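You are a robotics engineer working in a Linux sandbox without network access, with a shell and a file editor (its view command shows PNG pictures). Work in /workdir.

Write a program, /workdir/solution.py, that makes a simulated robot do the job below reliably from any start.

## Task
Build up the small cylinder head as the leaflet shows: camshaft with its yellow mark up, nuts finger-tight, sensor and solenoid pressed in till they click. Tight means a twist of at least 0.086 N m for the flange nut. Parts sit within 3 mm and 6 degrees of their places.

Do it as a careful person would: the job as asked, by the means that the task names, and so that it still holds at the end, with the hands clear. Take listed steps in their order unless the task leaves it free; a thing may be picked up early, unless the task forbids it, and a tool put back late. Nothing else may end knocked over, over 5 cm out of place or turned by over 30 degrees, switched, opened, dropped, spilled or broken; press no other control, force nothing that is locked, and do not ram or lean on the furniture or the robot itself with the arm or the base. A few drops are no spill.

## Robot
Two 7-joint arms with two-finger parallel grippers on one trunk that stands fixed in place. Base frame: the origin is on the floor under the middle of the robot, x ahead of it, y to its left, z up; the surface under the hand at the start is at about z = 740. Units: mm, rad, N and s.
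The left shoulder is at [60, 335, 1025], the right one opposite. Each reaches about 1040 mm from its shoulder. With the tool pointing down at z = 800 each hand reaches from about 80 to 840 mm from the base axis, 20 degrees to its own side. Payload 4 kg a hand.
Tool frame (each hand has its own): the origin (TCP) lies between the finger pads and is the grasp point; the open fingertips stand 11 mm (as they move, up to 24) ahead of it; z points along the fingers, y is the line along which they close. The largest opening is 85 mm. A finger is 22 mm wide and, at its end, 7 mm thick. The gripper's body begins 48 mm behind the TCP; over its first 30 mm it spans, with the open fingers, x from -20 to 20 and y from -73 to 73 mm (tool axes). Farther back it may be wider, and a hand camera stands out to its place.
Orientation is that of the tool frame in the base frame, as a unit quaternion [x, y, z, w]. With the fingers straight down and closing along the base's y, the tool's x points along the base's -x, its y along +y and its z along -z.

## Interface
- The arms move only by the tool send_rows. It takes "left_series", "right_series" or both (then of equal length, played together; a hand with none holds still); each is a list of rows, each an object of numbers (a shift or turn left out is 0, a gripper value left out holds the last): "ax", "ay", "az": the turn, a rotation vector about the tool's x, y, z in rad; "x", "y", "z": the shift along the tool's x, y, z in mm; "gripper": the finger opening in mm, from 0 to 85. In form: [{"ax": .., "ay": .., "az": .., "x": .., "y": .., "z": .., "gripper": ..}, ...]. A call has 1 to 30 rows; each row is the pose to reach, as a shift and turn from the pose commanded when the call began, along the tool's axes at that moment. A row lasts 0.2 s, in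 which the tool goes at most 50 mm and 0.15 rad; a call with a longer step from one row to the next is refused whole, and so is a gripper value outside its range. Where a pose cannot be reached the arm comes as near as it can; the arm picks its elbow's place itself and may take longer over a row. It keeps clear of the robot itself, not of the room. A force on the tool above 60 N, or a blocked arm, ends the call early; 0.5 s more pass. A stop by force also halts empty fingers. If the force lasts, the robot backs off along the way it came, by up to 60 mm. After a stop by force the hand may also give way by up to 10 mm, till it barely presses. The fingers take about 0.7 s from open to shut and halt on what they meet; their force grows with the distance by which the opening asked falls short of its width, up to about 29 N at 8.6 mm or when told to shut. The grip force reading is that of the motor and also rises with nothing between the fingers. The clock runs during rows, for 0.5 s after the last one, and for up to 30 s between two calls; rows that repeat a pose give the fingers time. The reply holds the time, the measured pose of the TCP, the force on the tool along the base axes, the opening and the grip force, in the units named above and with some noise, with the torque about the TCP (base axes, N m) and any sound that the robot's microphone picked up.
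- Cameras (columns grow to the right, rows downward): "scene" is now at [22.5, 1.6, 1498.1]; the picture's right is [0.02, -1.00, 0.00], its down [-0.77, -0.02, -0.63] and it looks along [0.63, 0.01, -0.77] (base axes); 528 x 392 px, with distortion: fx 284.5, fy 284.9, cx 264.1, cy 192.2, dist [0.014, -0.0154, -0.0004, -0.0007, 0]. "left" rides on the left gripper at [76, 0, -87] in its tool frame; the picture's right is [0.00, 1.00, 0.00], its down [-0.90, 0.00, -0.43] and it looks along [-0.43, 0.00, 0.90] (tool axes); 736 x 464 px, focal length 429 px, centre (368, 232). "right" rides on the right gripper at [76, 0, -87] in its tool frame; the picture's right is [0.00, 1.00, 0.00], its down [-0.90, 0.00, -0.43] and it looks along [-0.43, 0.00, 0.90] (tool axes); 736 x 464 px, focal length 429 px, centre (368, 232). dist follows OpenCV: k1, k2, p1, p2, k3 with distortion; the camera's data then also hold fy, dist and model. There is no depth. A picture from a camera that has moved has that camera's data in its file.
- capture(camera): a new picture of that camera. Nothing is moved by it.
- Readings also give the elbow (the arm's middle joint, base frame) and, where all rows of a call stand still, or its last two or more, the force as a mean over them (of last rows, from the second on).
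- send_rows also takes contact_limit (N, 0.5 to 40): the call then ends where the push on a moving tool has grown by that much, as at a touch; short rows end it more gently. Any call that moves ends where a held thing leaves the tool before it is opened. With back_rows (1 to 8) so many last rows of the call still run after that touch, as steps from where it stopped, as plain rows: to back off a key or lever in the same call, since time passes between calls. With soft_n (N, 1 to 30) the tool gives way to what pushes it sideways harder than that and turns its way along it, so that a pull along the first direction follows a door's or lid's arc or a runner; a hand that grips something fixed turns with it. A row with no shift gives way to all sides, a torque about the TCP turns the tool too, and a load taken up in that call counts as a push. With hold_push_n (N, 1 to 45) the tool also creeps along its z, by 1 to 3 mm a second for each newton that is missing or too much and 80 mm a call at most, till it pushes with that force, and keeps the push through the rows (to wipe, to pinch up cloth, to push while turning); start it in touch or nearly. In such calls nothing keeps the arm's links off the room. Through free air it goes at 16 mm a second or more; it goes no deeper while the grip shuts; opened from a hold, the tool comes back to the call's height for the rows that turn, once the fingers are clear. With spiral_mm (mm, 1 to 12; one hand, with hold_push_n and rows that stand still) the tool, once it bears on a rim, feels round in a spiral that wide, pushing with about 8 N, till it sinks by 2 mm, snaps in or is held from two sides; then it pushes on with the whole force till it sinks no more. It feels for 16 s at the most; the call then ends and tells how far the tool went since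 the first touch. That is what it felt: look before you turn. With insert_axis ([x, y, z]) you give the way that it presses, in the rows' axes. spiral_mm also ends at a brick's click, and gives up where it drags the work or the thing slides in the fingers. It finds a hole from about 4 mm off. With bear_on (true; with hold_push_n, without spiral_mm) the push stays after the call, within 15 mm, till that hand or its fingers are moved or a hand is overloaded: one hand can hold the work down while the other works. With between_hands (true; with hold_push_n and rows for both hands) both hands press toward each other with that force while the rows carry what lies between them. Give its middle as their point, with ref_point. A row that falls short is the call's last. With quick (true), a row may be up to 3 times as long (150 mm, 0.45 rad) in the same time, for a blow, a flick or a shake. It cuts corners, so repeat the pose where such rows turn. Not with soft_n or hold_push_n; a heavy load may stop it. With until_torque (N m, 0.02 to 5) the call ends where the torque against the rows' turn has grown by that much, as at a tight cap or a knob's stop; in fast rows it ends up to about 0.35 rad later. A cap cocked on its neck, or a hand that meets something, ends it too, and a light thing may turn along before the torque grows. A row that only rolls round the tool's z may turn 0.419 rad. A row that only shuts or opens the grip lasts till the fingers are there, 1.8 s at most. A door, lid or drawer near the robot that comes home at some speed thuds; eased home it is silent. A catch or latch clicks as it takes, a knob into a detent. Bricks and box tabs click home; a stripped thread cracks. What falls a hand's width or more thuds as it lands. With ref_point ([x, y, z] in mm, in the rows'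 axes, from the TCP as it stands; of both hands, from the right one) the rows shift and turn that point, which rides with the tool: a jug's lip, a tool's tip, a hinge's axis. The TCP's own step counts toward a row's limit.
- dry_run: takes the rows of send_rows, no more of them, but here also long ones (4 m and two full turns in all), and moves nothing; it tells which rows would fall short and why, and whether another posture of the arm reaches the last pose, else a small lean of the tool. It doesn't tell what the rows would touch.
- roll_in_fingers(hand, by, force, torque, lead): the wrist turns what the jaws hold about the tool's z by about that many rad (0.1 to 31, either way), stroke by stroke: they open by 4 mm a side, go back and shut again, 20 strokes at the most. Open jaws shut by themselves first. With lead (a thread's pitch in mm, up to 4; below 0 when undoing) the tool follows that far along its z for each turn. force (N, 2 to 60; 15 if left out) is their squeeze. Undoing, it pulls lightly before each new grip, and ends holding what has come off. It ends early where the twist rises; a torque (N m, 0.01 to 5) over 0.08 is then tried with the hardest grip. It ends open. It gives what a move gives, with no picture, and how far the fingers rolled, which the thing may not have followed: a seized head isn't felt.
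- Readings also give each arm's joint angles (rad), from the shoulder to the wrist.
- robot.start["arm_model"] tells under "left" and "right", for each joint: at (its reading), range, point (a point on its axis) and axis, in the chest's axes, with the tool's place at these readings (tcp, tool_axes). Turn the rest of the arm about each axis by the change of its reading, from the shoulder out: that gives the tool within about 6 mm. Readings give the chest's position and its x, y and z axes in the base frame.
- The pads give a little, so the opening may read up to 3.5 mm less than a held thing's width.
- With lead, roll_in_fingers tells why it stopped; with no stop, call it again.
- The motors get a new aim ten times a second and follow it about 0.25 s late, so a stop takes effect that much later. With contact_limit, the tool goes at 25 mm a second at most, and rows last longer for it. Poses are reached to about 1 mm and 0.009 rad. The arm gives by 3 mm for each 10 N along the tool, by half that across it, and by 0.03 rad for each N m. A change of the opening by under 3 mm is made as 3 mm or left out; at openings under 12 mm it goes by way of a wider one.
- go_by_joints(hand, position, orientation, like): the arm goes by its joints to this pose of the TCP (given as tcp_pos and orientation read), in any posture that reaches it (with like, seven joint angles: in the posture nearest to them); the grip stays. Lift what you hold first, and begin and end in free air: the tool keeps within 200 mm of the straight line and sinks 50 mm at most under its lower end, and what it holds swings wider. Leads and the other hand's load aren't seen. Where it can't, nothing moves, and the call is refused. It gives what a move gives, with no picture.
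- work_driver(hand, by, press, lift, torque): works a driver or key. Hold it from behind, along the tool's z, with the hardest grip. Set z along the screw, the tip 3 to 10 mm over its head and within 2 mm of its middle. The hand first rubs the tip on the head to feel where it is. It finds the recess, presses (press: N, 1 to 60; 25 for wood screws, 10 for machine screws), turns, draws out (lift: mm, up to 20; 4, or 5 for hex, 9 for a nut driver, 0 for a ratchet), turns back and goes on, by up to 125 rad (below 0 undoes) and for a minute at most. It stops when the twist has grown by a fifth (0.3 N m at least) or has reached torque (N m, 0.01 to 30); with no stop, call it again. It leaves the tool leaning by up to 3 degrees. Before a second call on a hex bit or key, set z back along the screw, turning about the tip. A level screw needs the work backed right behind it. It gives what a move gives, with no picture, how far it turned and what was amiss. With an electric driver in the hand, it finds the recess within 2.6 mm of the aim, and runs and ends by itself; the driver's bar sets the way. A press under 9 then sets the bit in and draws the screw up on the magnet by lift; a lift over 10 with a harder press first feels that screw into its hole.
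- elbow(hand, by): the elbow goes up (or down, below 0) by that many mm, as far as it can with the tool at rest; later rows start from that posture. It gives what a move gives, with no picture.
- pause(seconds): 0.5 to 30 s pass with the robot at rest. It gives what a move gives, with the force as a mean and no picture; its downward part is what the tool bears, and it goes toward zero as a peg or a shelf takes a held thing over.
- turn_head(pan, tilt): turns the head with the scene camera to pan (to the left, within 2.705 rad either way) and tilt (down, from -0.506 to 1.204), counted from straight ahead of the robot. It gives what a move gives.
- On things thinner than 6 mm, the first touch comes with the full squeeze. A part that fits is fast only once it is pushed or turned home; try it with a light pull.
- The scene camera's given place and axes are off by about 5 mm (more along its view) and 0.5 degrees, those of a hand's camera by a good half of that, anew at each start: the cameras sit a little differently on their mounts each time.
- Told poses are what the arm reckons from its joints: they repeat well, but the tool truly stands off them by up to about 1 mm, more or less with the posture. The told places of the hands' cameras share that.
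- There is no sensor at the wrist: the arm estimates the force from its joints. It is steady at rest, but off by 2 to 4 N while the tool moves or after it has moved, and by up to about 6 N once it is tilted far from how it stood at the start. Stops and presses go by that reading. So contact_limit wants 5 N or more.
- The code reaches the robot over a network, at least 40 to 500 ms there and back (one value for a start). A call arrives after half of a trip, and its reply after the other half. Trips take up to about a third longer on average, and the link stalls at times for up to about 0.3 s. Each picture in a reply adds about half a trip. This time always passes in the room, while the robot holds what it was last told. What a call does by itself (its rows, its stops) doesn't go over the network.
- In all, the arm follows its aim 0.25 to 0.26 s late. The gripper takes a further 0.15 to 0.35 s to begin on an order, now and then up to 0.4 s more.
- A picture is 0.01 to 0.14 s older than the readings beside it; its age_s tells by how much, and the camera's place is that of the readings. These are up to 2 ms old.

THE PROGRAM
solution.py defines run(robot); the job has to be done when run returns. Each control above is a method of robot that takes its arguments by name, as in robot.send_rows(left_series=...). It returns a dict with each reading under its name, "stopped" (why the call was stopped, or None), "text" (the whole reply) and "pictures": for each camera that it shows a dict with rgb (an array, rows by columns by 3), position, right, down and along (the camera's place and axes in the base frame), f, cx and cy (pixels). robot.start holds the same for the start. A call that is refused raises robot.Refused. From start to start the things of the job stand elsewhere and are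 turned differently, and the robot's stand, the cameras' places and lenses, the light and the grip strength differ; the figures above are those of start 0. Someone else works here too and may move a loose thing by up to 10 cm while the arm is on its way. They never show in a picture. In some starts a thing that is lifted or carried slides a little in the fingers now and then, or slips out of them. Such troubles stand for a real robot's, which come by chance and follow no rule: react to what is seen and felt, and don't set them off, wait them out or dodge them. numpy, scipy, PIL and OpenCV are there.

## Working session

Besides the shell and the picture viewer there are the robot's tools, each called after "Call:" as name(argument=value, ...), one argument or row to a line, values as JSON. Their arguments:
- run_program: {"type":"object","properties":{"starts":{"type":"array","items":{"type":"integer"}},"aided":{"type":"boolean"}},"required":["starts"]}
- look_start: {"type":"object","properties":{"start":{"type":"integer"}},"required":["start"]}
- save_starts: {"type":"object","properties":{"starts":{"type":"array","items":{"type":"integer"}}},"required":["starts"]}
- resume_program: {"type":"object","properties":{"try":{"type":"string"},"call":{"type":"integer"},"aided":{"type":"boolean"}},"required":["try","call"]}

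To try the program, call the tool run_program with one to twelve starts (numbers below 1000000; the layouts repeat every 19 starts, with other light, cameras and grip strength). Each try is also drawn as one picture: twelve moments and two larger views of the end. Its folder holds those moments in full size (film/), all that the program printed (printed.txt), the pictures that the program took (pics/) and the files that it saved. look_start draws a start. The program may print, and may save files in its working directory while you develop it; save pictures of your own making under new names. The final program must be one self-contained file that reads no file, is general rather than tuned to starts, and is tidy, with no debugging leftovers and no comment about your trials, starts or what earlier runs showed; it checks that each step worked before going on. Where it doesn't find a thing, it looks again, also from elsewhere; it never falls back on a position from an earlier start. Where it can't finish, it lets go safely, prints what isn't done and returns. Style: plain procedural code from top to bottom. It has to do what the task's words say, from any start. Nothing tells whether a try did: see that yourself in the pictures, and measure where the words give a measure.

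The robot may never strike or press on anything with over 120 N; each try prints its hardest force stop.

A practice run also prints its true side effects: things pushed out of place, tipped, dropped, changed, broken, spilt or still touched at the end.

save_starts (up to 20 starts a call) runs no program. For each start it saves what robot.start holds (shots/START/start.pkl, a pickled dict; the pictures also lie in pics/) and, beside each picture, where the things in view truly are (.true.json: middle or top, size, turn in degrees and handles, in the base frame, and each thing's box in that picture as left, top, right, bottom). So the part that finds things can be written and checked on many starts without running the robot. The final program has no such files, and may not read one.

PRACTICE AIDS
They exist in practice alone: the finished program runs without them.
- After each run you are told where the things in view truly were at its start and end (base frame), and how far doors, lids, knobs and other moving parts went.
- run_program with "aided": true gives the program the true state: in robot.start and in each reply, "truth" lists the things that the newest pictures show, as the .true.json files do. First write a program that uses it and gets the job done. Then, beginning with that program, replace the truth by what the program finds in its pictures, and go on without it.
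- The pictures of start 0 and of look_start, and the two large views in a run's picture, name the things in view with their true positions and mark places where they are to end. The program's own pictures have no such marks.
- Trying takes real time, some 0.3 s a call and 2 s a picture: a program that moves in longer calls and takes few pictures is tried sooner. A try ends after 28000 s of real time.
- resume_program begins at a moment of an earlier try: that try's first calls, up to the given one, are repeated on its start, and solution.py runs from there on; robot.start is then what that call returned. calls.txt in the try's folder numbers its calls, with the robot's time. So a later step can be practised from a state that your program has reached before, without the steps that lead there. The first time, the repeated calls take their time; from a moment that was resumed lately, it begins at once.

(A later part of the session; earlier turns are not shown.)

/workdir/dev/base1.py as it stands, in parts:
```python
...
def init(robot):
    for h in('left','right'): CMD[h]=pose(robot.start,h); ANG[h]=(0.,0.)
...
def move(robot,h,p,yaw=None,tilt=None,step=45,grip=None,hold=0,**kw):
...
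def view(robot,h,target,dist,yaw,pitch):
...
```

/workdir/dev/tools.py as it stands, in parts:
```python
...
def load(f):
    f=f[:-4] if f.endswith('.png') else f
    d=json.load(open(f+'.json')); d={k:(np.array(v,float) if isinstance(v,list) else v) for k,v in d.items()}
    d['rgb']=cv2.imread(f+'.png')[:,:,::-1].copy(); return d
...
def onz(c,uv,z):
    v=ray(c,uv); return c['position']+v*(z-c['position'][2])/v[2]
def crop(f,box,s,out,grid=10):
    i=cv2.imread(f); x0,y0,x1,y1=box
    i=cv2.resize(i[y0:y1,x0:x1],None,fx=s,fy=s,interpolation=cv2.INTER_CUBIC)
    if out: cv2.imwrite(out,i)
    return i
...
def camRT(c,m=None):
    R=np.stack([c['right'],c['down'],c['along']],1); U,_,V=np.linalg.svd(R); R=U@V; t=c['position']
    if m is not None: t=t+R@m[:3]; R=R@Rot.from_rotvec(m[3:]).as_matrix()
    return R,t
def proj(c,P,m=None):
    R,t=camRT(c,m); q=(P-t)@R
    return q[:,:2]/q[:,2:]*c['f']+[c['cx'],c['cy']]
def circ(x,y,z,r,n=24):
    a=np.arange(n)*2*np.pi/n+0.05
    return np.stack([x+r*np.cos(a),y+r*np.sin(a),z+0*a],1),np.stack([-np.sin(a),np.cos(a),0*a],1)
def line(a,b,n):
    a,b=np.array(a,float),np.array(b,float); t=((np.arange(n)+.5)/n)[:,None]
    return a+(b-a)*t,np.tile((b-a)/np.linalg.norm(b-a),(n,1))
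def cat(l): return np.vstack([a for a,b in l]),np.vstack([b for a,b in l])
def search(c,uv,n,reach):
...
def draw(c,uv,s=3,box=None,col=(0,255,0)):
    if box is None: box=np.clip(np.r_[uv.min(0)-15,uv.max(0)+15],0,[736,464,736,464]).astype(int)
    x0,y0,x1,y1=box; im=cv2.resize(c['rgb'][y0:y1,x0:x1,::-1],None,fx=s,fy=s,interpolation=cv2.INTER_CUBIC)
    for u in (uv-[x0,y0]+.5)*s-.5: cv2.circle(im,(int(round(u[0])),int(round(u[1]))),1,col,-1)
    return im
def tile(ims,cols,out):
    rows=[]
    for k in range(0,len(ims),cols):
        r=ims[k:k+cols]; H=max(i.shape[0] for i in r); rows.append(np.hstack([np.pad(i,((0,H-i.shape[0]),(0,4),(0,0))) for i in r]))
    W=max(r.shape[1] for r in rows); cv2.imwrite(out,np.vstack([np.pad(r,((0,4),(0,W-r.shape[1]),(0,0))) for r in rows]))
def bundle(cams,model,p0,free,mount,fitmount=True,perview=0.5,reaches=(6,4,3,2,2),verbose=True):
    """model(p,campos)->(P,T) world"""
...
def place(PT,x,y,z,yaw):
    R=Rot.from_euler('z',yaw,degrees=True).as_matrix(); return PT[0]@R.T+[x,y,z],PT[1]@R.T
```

View /tmp/a.png

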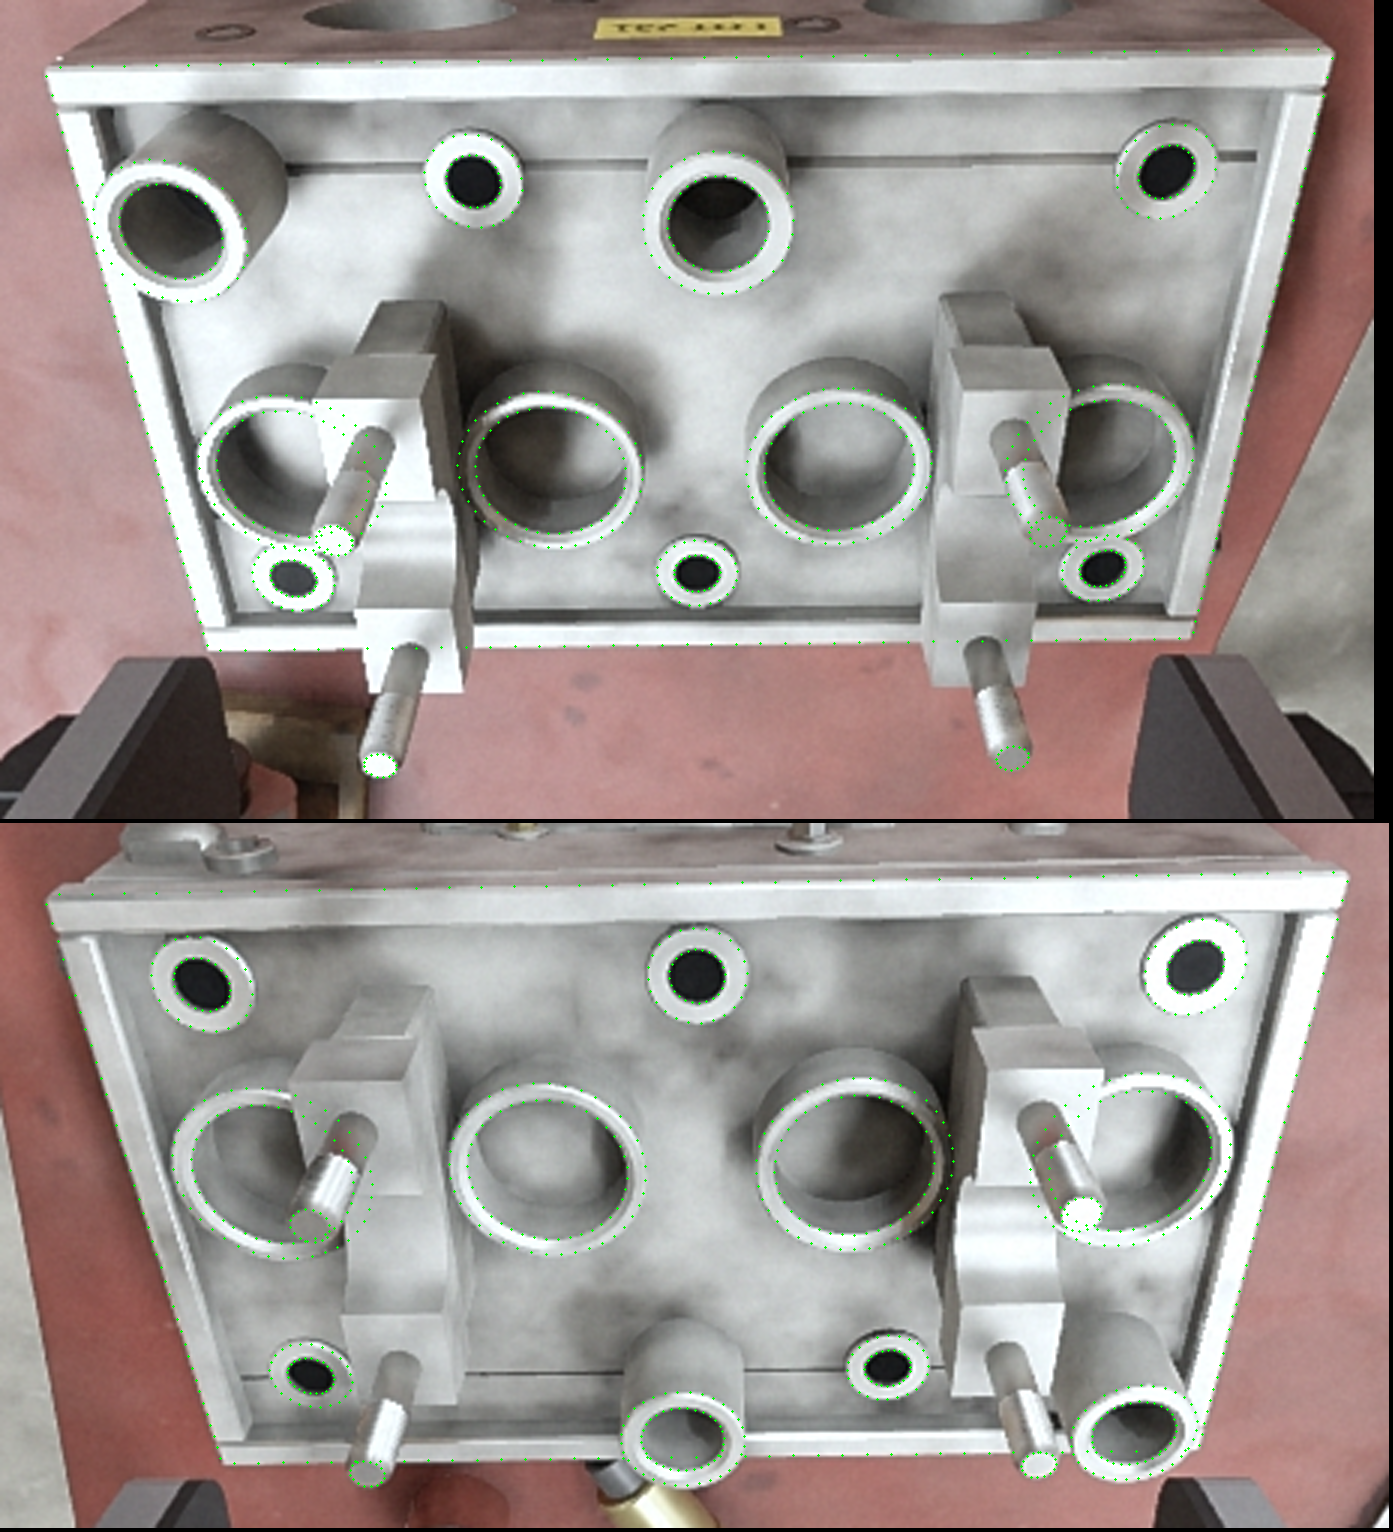

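```bash
cd /workdir/dev; cat > fit_head2.py <<'E'
from tools import *
import pickle
P='../runs/004_start0/pics/'
cams=[load(P+f'{k:03d}_left') for k in (5,9,11,16,20,22,26,30,32)]
p0,m,dv=pickle.load(open('head_fit.pkl','rb'))
p=dict(p0); p.update(hx=112,hy=66,b0x=90,b0y=48,b1x=40,b1y=-43,b2x=0,b2y=48,b3x=-90,b3y=48,b4x=-88,b4y=-43,p0x=88,p0y=-43,p1x=-5,p1y=-43,cy=14,t0=-81,t1=-29,t2=29,t3=81,s0=-55,s1=55,sy=24,zpi=81,zti=69.5,zd=93,dw=9,dl=32,dr=12.3,rpc=9.8,sc=1)
for k in('zb','zp','zt','zr','zs'): p[k]-=1.5
def model(p,eye):
    l=[]
    for i in range(5): l+=[circ(p[f'b{i}x'],p[f'b{i}y'],p['zb'],p['rh']),circ(p[f'b{i}x'],p[f'b{i}y'],p['zb'],p['rb'])]
    for i in range(2): l+=[circ(p[f'p{i}x'],p[f'p{i}y'],p[z],p[r],32) for z,r in(('zp','rpo'),('zpi','rpi'))]
    for i in range(4): l+=[circ(p[f't{i}'],p['cy'],p[z],p[r],40) for z,r in(('zt','rto'),('zti','rti'))]
    for s in('s0','s1'):
        for k in(-1,1):
            l.append(circ(p[s],p['cy']+k*p['sy'],p['zs'],p['rs'],16))
            c=[(p[s]+a*p['dw'],p['cy']+k*p[b],p['zd']) for a,b in((1,'dl'),(-1,'dl'),(-1,'dr'),(1,'dr'))]
            l+=[line(c[i],c[(i+1)%4],8) for i in range(4)]
    c=[(p['hx']*a,p['hy']*b,p['zr']) for a,b in((1,1),(-1,1),(-1,-1),(1,-1))]
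    l+=[line(c[i],c[(i+1)%4],40) for i in range(4)]
    A,B=cat(l)
    return place((A*[p['sc'],p['sc'],1],B),p['x'],p['y'],740,p['yaw'])
free='x y yaw zb rh rb zp rpo rpi zpi zt zti rto rti zr hx hy zs rs zd dw dl dr'.split()
p,m,dv=bundle(cams,model,p,free,m,reaches=(4,3,2,2))
pickle.dump((p,m,dv),open('head_fit2.pkl','wb'))
tile([draw(cams[i],proj(cams[i],model(p,0)[0]+dv[i],m),3) for i in(0,)],1,'/tmp/a.png')
p,m,dv=bundle(cams,model,p,free+['sc'],m,reaches=(2,2),perview=0.2)
print(p['sc'])
E
time python3 fit_head2.py
python3 - <<'E'
from tools import *
P='../runs/004_start0/pics/'
tile([crop(P+'041_left.png',(115,135,600,325),3,None),crop(P+'072_right.png',(95,120,420,280),4,None),crop(P+'098_right.png',(290,155,440,305),4,None)],1,'/tmp/b.png')
E
```

```text
{'x': 581.71, 'y': 37.77, 'yaw': 0.66, 'zb': 59.9, 'rh': 5.07, 'rb': 8.98, 'zp': 83.67, 'rpo': 12.72, 'rpi': 8.56, 'zpi': 82.61, 'zt': 71.7, 'zti': 70.47, 'rto': 18.46, 'rti': 15.13, 'zr': 63.02, 'hx': 111.84, 'hy': 65.84, 'zs': 127.33, 'rs': 2.79, 'zd': 98.85, 'dw': 9.13, 'dl': 33.11, 'dr': 12.11} mount [1.97 0.63 0.89] [-0.326 -0.169  0.193] med 0.14240797338652555 
dv [[0.09, 0.1, -0.21], [-0.42, -0.23, -0.08], [0.15, -0.16, -0.07], [-0.11, 0.01, -0.25], [-0.17, 0.19, 0.16], [0.02, 0.15, 0.13], [0.17, 0.1, 0.03], [0.22, -0.15, 0.08], [-0.11, -0.05, 0.18]]
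{'x': 581.69, 'y': 37.76, 'yaw': 0.66, 'zb': 60.23, 'rh': 5.07, 'rb': 8.98, 'zp': 83.63, 'rpo': 12.73, 'rpi': 8.56, 'zpi': 82.58, 'zt': 71.84, 'zti': 70.64, 'rto': 18.47, 'rti': 15.13, 'zr': 63.31, 'hx': 111.84, 'hy': 65.84, 'zs': 126.59, 'rs': 2.79, 'zd': 98.56, 'dw': 9.13, 'dl': 33.11, 'dr': 12.11, 'sc': 0.98} mount [1.99 0.59 4.84] [-0.326 -0.169  0.195] med 0.14388898142397116 
dv [[-0.01, 0.12, 0.01], [-0.43, -0.24, -0.12], [0.13, -0.1, -0.11], [-0.1, -0.03, -0.29], [-0.12, 0.16, 0.12], [0.03, 0.11, 0.07], [0.24, 0.1, -0.02], [0.29, -0.1, 0.02], [-0.04, -0.07, 0.14]]
0.9840010239878036
real	0m34.532s
user	0m40.243s
sys	0m0.337s
```

View /tmp/b.png

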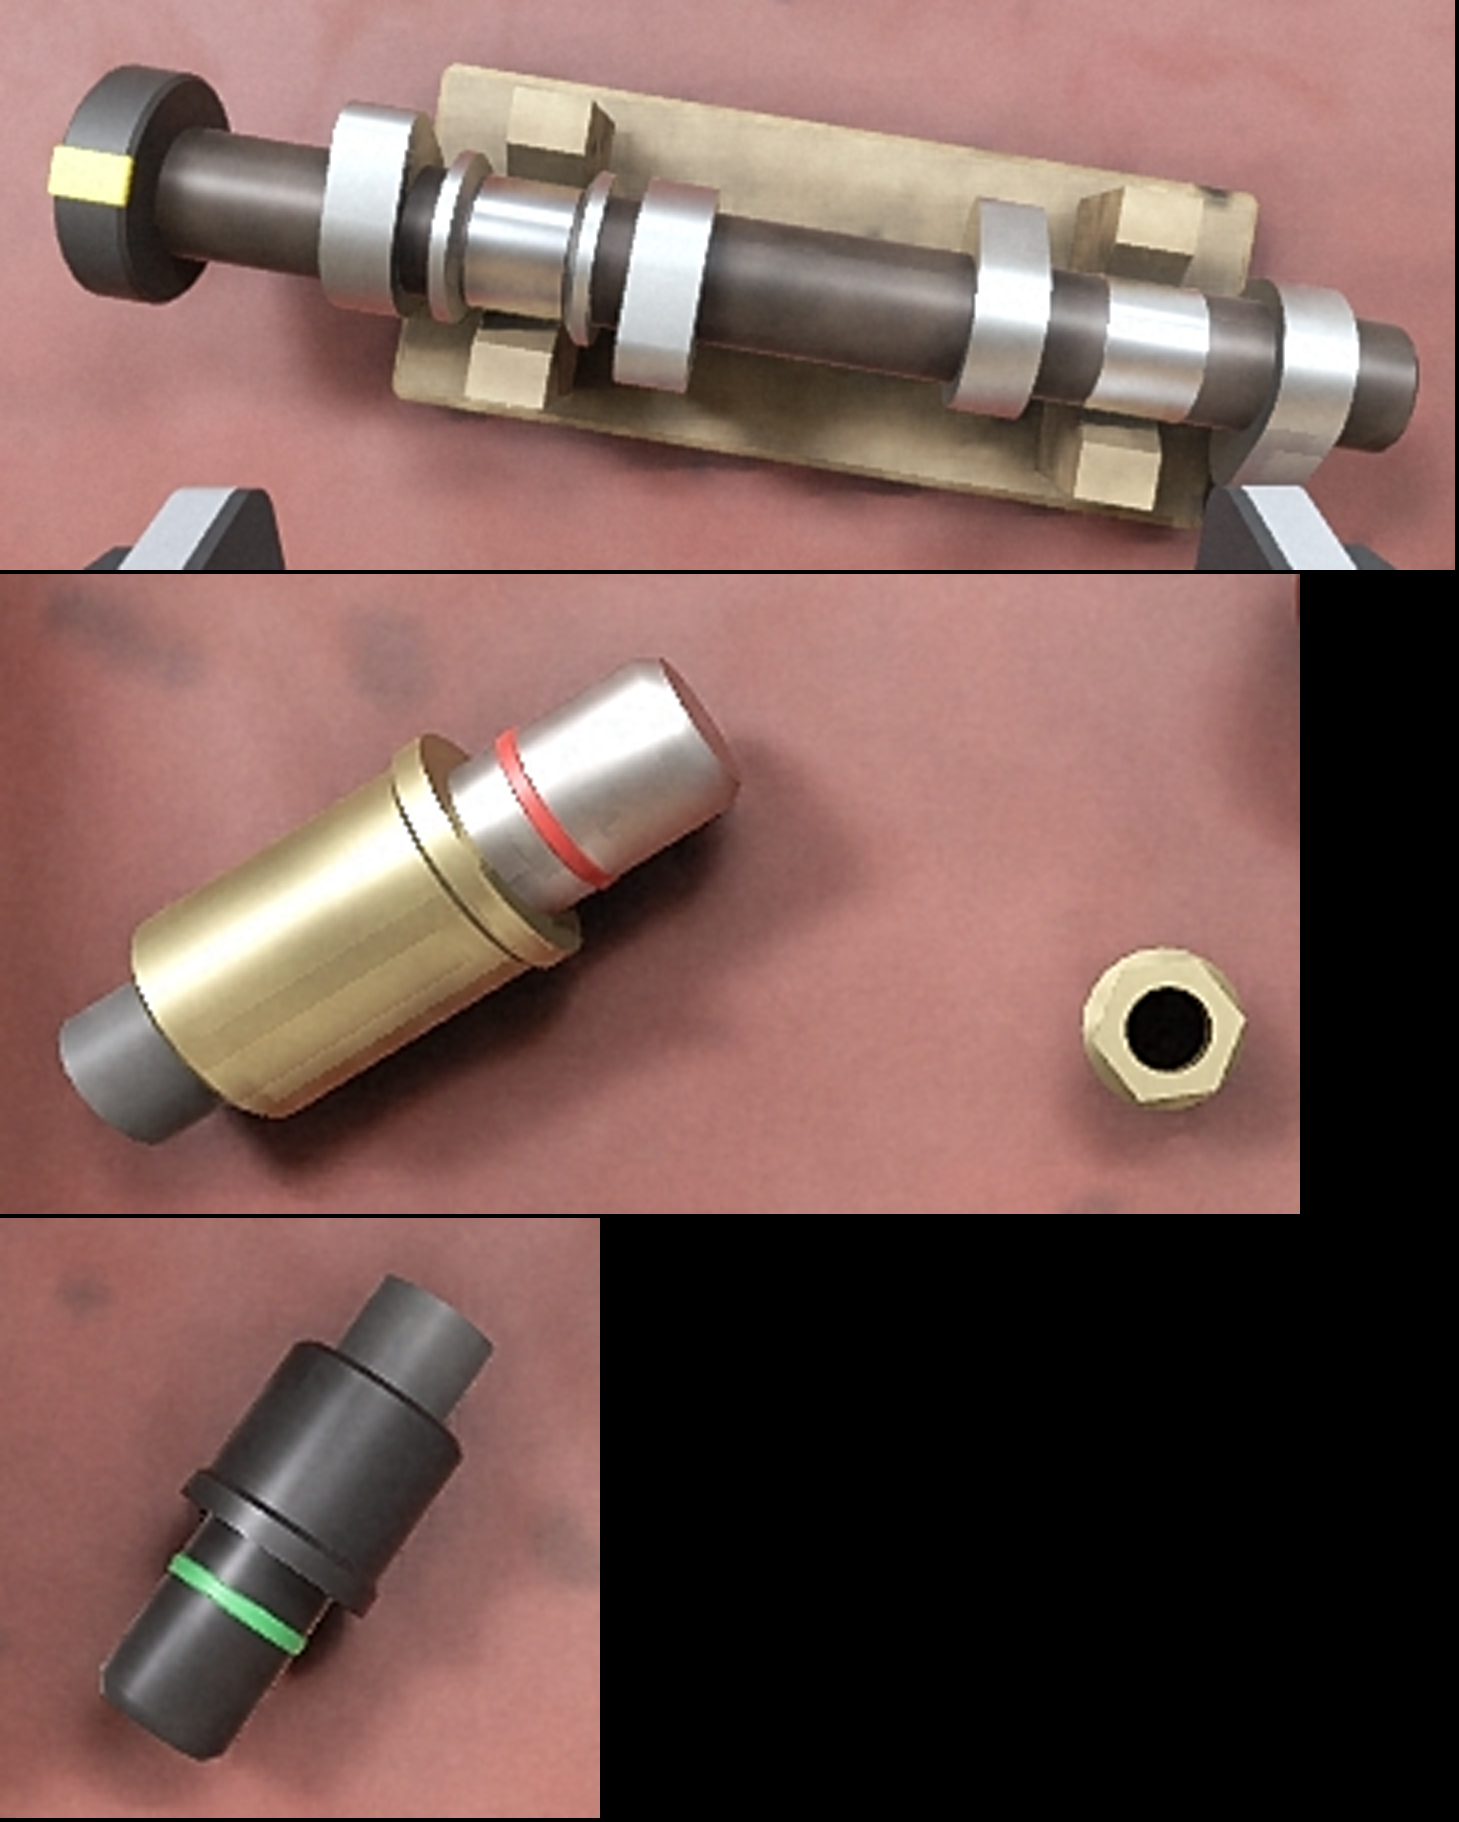

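```bash
cd /workdir/dev; cat >> tools.py <<'E'
def hid_cyl(P,eye,z0,z1,r,x=0,y=0):
    o=P-[x,y,0]; d=eye-P; d=d/np.linalg.norm(d,axis=1,keepdims=True)
    a=d[:,0]**2+d[:,1]**2+1e-12; b=o[:,0]*d[:,0]+o[:,1]*d[:,1]; q=b*b-a*(o[:,0]**2+o[:,1]**2-(r-.2)**2)
    s=np.sqrt(np.maximum(q,0)); za,zb=(z0+.2-o[:,2])/d[:,2],(z1-.2-o[:,2])/d[:,2]
    return (q>0)&(np.maximum(np.maximum((-b-s)/a,np.minimum(za,zb)),0)<np.minimum((-b+s)/a,np.maximum(za,zb)))
def rev_edges(segs,eye,n=48,x=0,y=0):
    l=[]; a=np.arctan2(eye[1]-y,eye[0]-x); D=np.hypot(eye[0]-x,eye[1]-y)
    for z0,z1,r in segs:
        l+=[circ(x,y,z0,r,n),circ(x,y,z1,r,n)]
        for k in(-1,1):
            b=a+k*np.arccos(min(r/D,1)); l.append(line([x+r*np.cos(b),y+r*np.sin(b),z0],[x+r*np.cos(b),y+r*np.sin(b),z1],10))
    return cat(l)
def bundle2(cams,model,p0,free,mounts,reaches=(6,4,3,2,2),perview=0.4):
    """model(p,eye,vis)->(P,T,visible)"""
    p=dict(p0); dv=np.zeros((len(cams),3))
    for reach in reaches:
        obs=[]
        for c,d,m in zip(cams,dv,mounts):
            eye=camRT(c,m)[1]; P,T,v=model(p,eye,True); uv=proj(c,P+d,m); t=proj(c,P+d+T*.1,m)-uv; t/=np.linalg.norm(t,axis=1,keepdims=True)+1e-12
            n=np.stack([t[:,1],-t[:,0]],1); off,g=search(c,uv,n,reach)
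            obs.append((n,(uv*n).sum(1)+off,np.minimum(g/20,1)*v,eye))
        k=len(free)
        def res(x):
            q=dict(p); q.update(zip(free,x)); D=x[k:].reshape(-1,3)
            r=[w*((proj(c,model(q,eye,False)[0]+d,m)*n).sum(1)-t) for c,d,m,(n,t,w,eye) in zip(cams,D,mounts,obs)]
            return np.concatenate(r+[D.ravel()/perview*.5,(x[:k]-[p0[f] for f in free])/10])
        s=least_squares(res,np.r_[[p[f] for f in free],dv.ravel()],loss='cauchy',f_scale=max(0.5,reach/4),x_scale='jac',max_nfev=8)
        p.update(zip(free,s.x)); dv=s.x[k:].reshape(-1,3)
    print({f:round(float(p[f]),2) for f in free},'med',round(np.median(np.abs(s.fun[s.fun!=0])),2),'dv',np.round(dv,1).tolist())
    ims=[]
    for c,d,m in zip(cams,dv,mounts):
        P,T,v=model(p,camRT(c,m)[1],True); ims.append((c,proj(c,P[v]+d,m)))
    return p,ims
E
cat > fit_parts.py <<'E'
from tools import *
import pickle
P='../runs/004_start0/pics/'
mL=pickle.load(open('head_fit2.pkl','rb'))[1]
def lying(p,L,eye):
    R=Rot.from_euler('ZY',[p['yaw'],p['tilt']],degrees=True).as_matrix(); t=np.array([p['x'],p['y'],p['z']])-R[:,2]*L/2
    return R,t,R.T@(eye-t)
def plug(p,eye,vis):
    R,t,e=lying(p,p['L'],eye)
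    segs=[(p['ch'],p['o0'],p['rs']),(p['o0'],p['o1'],p['ro']),(p['o1'],p['f0'],p['rs']),(p['f0'],p['f1'],p['rf']),(p['f1'],p['b1'],p['rb']),(p['b1'],p['L'],p['rc'])]
    A,B=cat([rev_edges(segs,e),circ(0,0,0,p['rt'],32)])
    v=~np.any([hid_cyl(A,e,*s) for s in segs+[(0,p['ch'],p['rt'])]],0) if vis else None
    return A@R.T+t,B@R.T,v
cams=[load(P+'020_left'),load(P+'005_left'),load(P+'016_left'),load(P+'022_left')]
c=cams[0]; a,b=onz(c,(603,218),752),onz(c,(518,267),752); d=b-a; print(a,b)
p=dict(x=572,y=-103,z=752,yaw=np.degrees(np.arctan2(d[1],d[0])),tilt=92,L=68,ch=2,o0=14,o1=16,f0=22,f1=25,b1=58,rs=8.2,ro=8.5,rf=12.5,rb=11,rc=7,rt=6.5)
p,im=bundle2(cams,plug,p,[k for k in p],[mL]*4,reaches=(4,3,2,2))
out=[draw(*im[0],4)]
c=load(P+'072_right'); 
q,im=bundle2([c],plug,p,['x','y','z','yaw'],[None],reaches=(14,10,6,4),perview=0.01)
q,im=bundle2([c],plug,q,[k for k in p if k not in('L','tilt')],[None],reaches=(4,3,2,2),perview=0.01); out.append(draw(*im[0],3))
c=load(P+'098_right'); a,b=onz(c,(326,287),752),onz(c,(400,173),752); d=b-a; mid=(a+b)/2
q=dict(q,x=mid[0],y=mid[1],z=752,L=56,b1=46,yaw=np.degrees(np.arctan2(d[1],d[0])),tilt=93)
q,im=bundle2([c],plug,q,['x','y','z','yaw'],[None],reaches=(8,6,4),perview=0.01)
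q,im=bundle2([c],plug,q,[k for k in p if k not in('L','tilt')],[None],reaches=(4,3,2,2),perview=0.01); out.append(draw(*im[0],3))
# cap
def cap(p,eye,vis):
    l=[circ(0,k*p['s'],p['h'],p[r],32) for k in(-1,1) for r in('ri','ro')]+[line([k*p['w'],-16,p['h']],[k*p['w'],16,p['h']],20) for k in(-1,1)]
    A,B=place(cat(l),p['x'],p['y'],740,p['yaw']); return A,B,np.ones(len(A),bool)
cams=[load(P+f'{k:03d}_left') for k in(56,61,66)]
p=dict(x=598,y=325,yaw=151,s=24,h=20,ri=4.4,ro=8.7,w=8)
p,im=bundle2(cams,cap,p,list(p),[mL]*3); out+=[draw(*i,3) for i in im[::2]]
tile(out,3,'/tmp/a.png')
# camshaft
def shaft(p,eye,vis):
    R=Rot.from_euler('ZY',[p['yaw'],90],degrees=True).as_matrix(); t=np.array([p['x'],p['y'],p['z']]); e=R.T@(eye-t)
    segs=[(p['e0'],p['e1'],p['rf']),(p['e1'],p['l0']-p['lw'],p['r']),(p['c0'],p['c1'],p['rc']),(p['c1'],p['c2'],p['rj']),(p['c2'],p['c3'],p['rc']),(p['l1']+p['lw'],p['l2']-p['lw'],p['r']),(p['j0'],p['j1'],p['rj']),(p['l3']+p['lw'],p['e2'],p['r'])]+[(p[k]-p['lw'],p[k]+p['lw'],p['rl']) for k in('l0','l1','l2','l3')]
    A,B=rev_edges(segs,e)
    v=~np.any([hid_cyl(A,e,*s) for s in segs+[(-120,95,11)]],0) if vis else None
    return A@R.T+t,B@R.T,v
cams=[load(P+f'{k:03d}_left') for k in(36,41,46,51)]
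p=dict(x=728,y=257,z=785,yaw=-99,e0=-130,e1=-118,e2=100,rf=21,r=11.5,rc=15,rj=12,rl=16,lw=6,l0=-81,l1=-29,l2=29,l3=81,c0=-68,c1=-65,c2=-45,c3=-42,j0=46,j1=64)
p,im=bundle2(cams,shaft,p,['x','y','z','yaw'],[mL]*4,reaches=(6,4))
p,im=bundle2(cams,shaft,p,[k for k in p if k!='l0'],[mL]*4,reaches=(5,4,3,2))
tile([draw(*im[1],3),draw(*im[3],3)],1,'/tmp/b.png')
E
time python3 fit_parts.py
```

```text
[ 591.39317884 -134.44175637  752.        ] [555.59057939 -72.2935011  752.        ]
{'x': 570.58, 'y': -102.79, 'z': 751.94, 'yaw': 121.45, 'tilt': 93.09, 'L': 67.86, 'ch': 1.27, 'o0': 15.63, 'o1': 15.63, 'f0': 22.64, 'f1': 25.55, 'b1': 55.69, 'rs': 7.97, 'ro': 8.63, 'rf': 11.97, 'rb': 11.42, 'rc': 7.62, 'rt': 5.42} med 0.16 dv [[-0.0, 0.2, 0.3], [0.0, 0.0, -0.1], [-0.0, -0.1, -0.0], [0.0, -0.1, -0.1]]
{'x': 571.68, 'y': -100.8, 'z': 749.38, 'yaw': 119.55} med 0.82 dv [[0.0, 0.0, -0.0]]
{'x': 571.69, 'y': -101.49, 'z': 751.01, 'yaw': 119.75, 'ch': 1.79, 'o0': 16.72, 'o1': 16.71, 'f0': 22.16, 'f1': 25.83, 'b1': 55.5, 'rs': 7.49, 'ro': 7.92, 'rf': 11.85, 'rb': 11.53, 'rc': 7.47, 'rt': 1.18} med 0.2 dv [[0.0, -0.0, 0.0]]
{'x': 814.05, 'y': -234.37, 'z': 749.56, 'yaw': -34.63} med 0.54 dv [[0.0, -0.0, -0.0]]
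{'x': 813.86, 'y': -234.2, 'z': 749.24, 'yaw': -34.74, 'ch': 0.83, 'o0': 17.03, 'o1': 17.03, 'f0': 22.59, 'f1': 25.67, 'b1': 44.61, 'rs': 7.99, 'ro': 8.74, 'rf': 12.39, 'rb': 11.39, 'rc': 7.41, 'rt': 1.92} med 0.12 dv [[-0.0, 0.0, -0.0]]
{'x': 597.04, 'y': 324.71, 'yaw': 150.87, 's': 23.97, 'h': 20.39, 'ri': 4.31, 'ro': 8.74, 'w': 9.07} med 0.18 dv [[-0.1, 0.1, -0.1], [0.1, 0.1, -0.0], [-0.0, -0.5, 0.2]]
{'x': 726.81, 'y': 257.35, 'z': 784.63, 'yaw': -99.59} med 0.46 dv [[-0.0, -0.2, 0.2], [-0.1, -0.1, 0.2], [0.0, 0.0, -0.2], [0.1, 0.2, -0.2]]
{'x': 726.73, 'y': 257.36, 'z': 784.75, 'yaw': -99.58, 'e0': -129.34, 'e1': -117.92, 'e2': 99.66, 'rf': 20.67, 'r': 11.59, 'rc': 15.45, 'rj': 11.9, 'rl': 15.99, 'lw': 6.12, 'l1': -29.11, 'l2': 29.06, 'l3': 81.08, 'c0': -68.77, 'c1': -65.91, 'c2': -44.16, 'c3': -41.28, 'j0': 46.43, 'j1': 63.59} med 0.19 dv [[0.1, -0.2, 0.1], [0.0, -0.1, 0.1], [0.0, 0.0, -0.1], [-0.1, 0.2, -0.1]]
real	0m14.228s
user	0m20.412s
sys	0m0.111s
```

View /tmp/a.png

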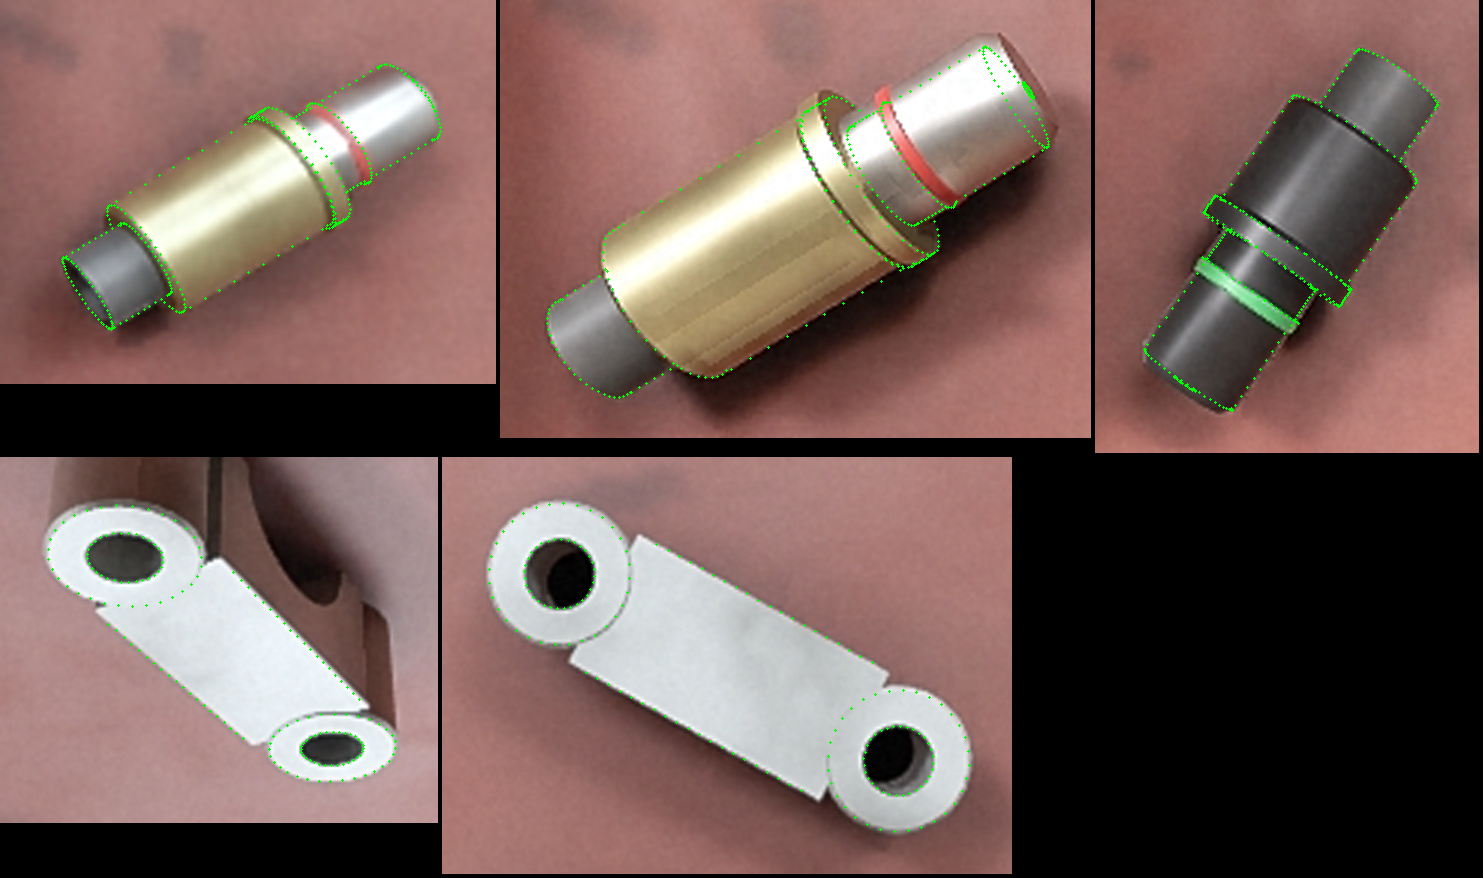

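View /tmp/b.png

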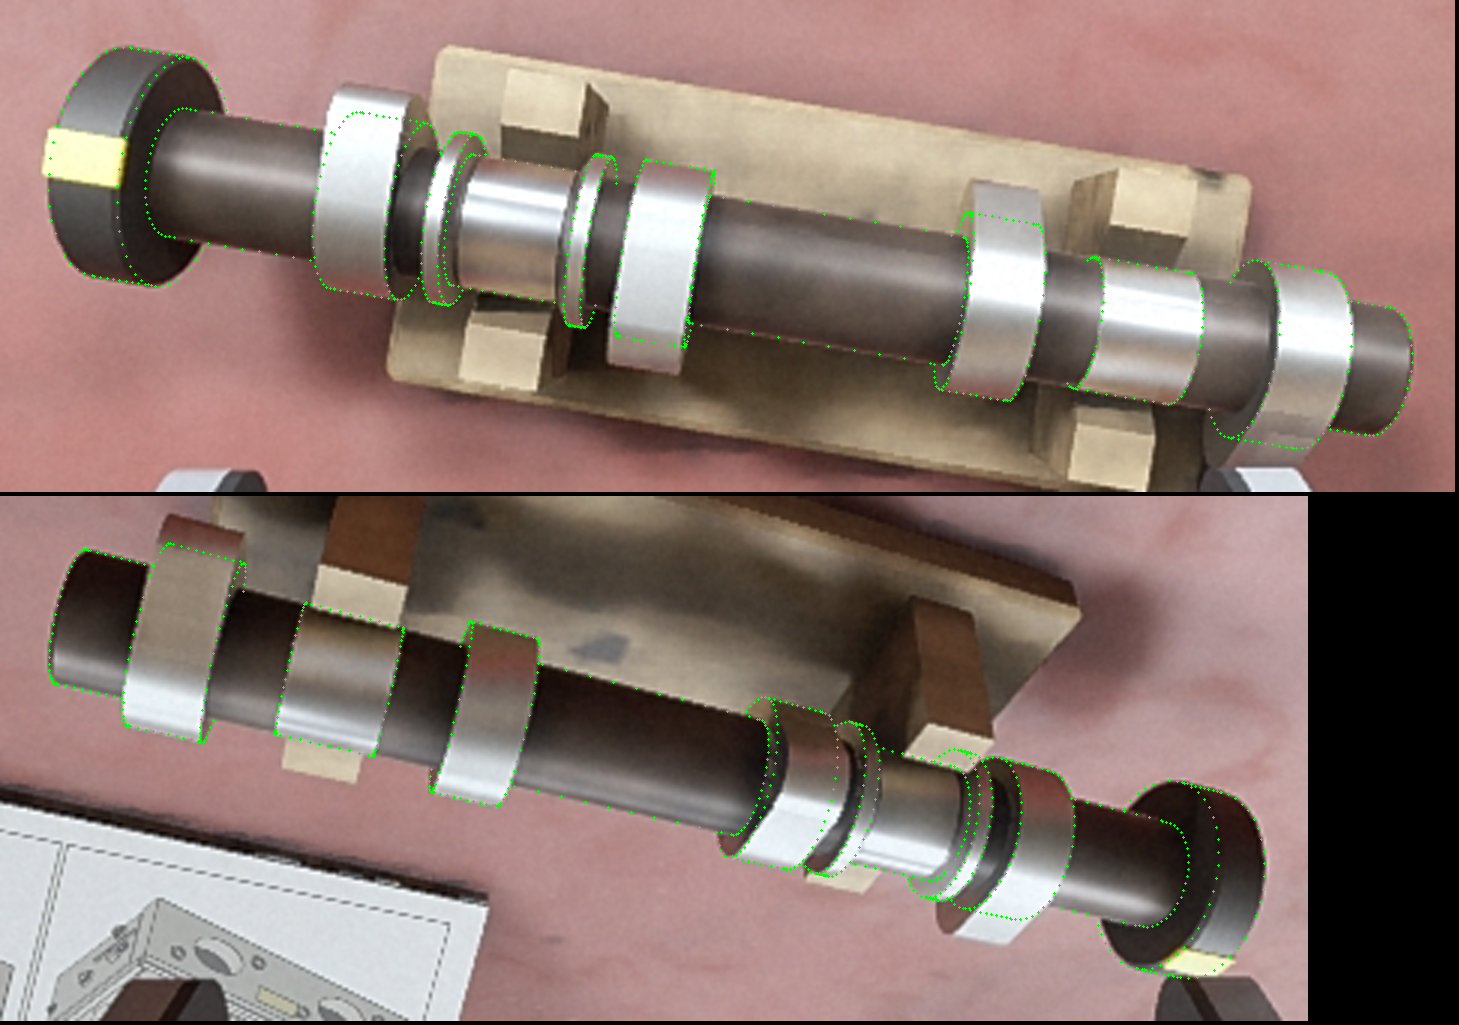

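```bash
cd /workdir/dev; sed -i "s/^    print('move',h,np.round(p,1).*/    if r['stopped'] or 'out of reach' in r['text']: print('move',h,np.round(p,1),round(yaw,2),round(tilt,2),brief(r,h),extra(r))/" base1.py; cat > ex3.py <<'E'
def run(robot):
    init(robot); pi=np.pi
    move(robot,'right',[450,-350,1060],-pi/2)
    move(robot,'left',[500,120,1000],0.0)
    view(robot,'right',[500,120,1080],340,-pi/2,-1.45)
    for g in (85,20):
      for y in (0,pi/2):
        r=move(robot,'left',[500,120,1000],y,grip=g,hold=4); robot.capture(camera='right'); print(r['left_tcp_pos'],r['left_orientation'])
E
cat base1.py ex3.py > ../solution.py
```

```text
(no output)
```

Call:
run_program(
  starts=[0],
  aided=true,
)

```text
start 0: the program ran to its end; ended at 28 s after 14 calls; force stops 0; side effects: none; picture: runs/005_start0/film.png
truly, at the start (base frame, mm): small cylinder head middle [582.0, 38.0, 804.0], turned 1.0 degrees; bucket tappet middle [604.0, -207.0, 752.0], turned -79.0 degrees; bucket tappet middle [508.0, -107.0, 752.0], turned -90.0 degrees; bucket tappet middle [559.0, -481.0, 752.0], turned -10.0 degrees; bucket tappet middle [449.0, -309.0, 752.0], turned -23.0 degrees; short camshaft middle [730.0, 272.0, 785.0], turned -99.0 degrees; camshaft bearing cap middle [609.0, 449.0, 750.0], turned 16.0 degrees; camshaft bearing cap middle [598.0, 325.0, 750.0], turned 151.0 degrees; flange nut middle [744.0, -150.0, 746.0], turned -52.0 degrees; flange nut middle [524.0, -268.0, 746.0], turned -171.0 degrees; flange nut middle [559.0, -178.0, 746.0], turned -172.0 degrees; flange nut middle [436.0, -177.0, 746.0], turned 21.0 degrees; cam sensor middle [813.0, -236.0, 752.0], turned 34.0 degrees; oil solenoid middle [572.0, -103.0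, 752.0], turned -152.0 degrees; sensor stand middle [660.0, -241.0, 755.0], turned -99.0 degrees
truly, at the end (base frame, mm): small cylinder head middle [582.0, 38.0, 804.0], turned 1.0 degrees; bucket tappet middle [604.0, -207.0, 752.0], turned -79.0 degrees; bucket tappet middle [508.0, -107.0, 752.0], turned -90.0 degrees; bucket tappet middle [559.0, -481.0, 752.0], turned -10.0 degrees; bucket tappet middle [449.0, -309.0, 752.0], turned -23.0 degrees; short camshaft middle [730.0, 272.0, 785.0], turned -99.0 degrees; camshaft bearing cap middle [609.0, 449.0, 750.0], turned 16.0 degrees; camshaft bearing cap middle [598.0, 325.0, 750.0], turned 151.0 degrees; flange nut middle [744.0, -150.0, 746.0], turned -52.0 degrees; flange nut middle [524.0, -268.0, 746.0], turned -171.0 degrees; flange nut middle [559.0, -178.0, 746.0], turned -172.0 degrees; flange nut middle [436.0, -177.0, 746.0], turned 21.0 degrees; cam sensor middle [813.0, -236.0, 752.0], turned 34.0 degrees; oil solenoid middle [572.0, -103.0, 752.0], turned -152.0 degrees; camshaft rest middle [728.0, 257.0, 763.0], turned -99.0 degrees; sensor stand middle [660.0, -241.0, 755.0], turned -99.0 degrees
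[500.0, 120.0, 999.8] [0.0, 1.0, 0.001, -0.001]
[499.6, 120.3, 1000.2] [-0.707, 0.707, 0.0, 0.002]
[500.0, 120.0, 1000.1] [0.0, 1.0, 0.001, 0.002]
[499.6, 120.1, 999.9] [-0.706, 0.708, 0.002, -0.001]
```

```bash
cd /workdir/dev; python3 - <<'E'
from tools import *
fs=sorted(glob.glob('../runs/005_start0/pics/*right.png'))[-4:]
out=[]
for f,yaw in zip(fs,(0,np.pi/2,0,np.pi/2)):
    c=load(f)
    # orthographic-like resample on the plane y=120 (through the tool axis), 3 px/mm
    u,w=np.meshgrid(np.arange(-120,120,1/3),np.arange(230,-35,-1/3))
    P=np.stack([500+u,120+0*u,1000+w],-1).reshape(-1,3); uv=proj(c,P).reshape(*u.shape,2).astype(np.float32)
    im=cv2.remap(c['rgb'][:,:,::-1].copy(),uv[...,0],uv[...,1],cv2.INTER_CUBIC); im=(255*(im/255.)**0.6).astype(np.uint8)
    for k in range(-120,121,20):
        cv2.line(im,((k+120)*3,0),((k+120)*3,im.shape[0]),(0,200,0),1); cv2.putText(im,str(k),((k+120)*3+2,12),0,0.4,(0,0,255))
    for k in range(-20,231,20):
        cv2.line(im,(0,(230-k)*3),(720,(230-k)*3),(0,200,0),1); cv2.putText(im,str(k),(2,(230-k)*3-2),0,0.4,(0,0,255))
    out.append(im)
tile(out,2,'/tmp/a.png')
E
```

```text
(no output)
```

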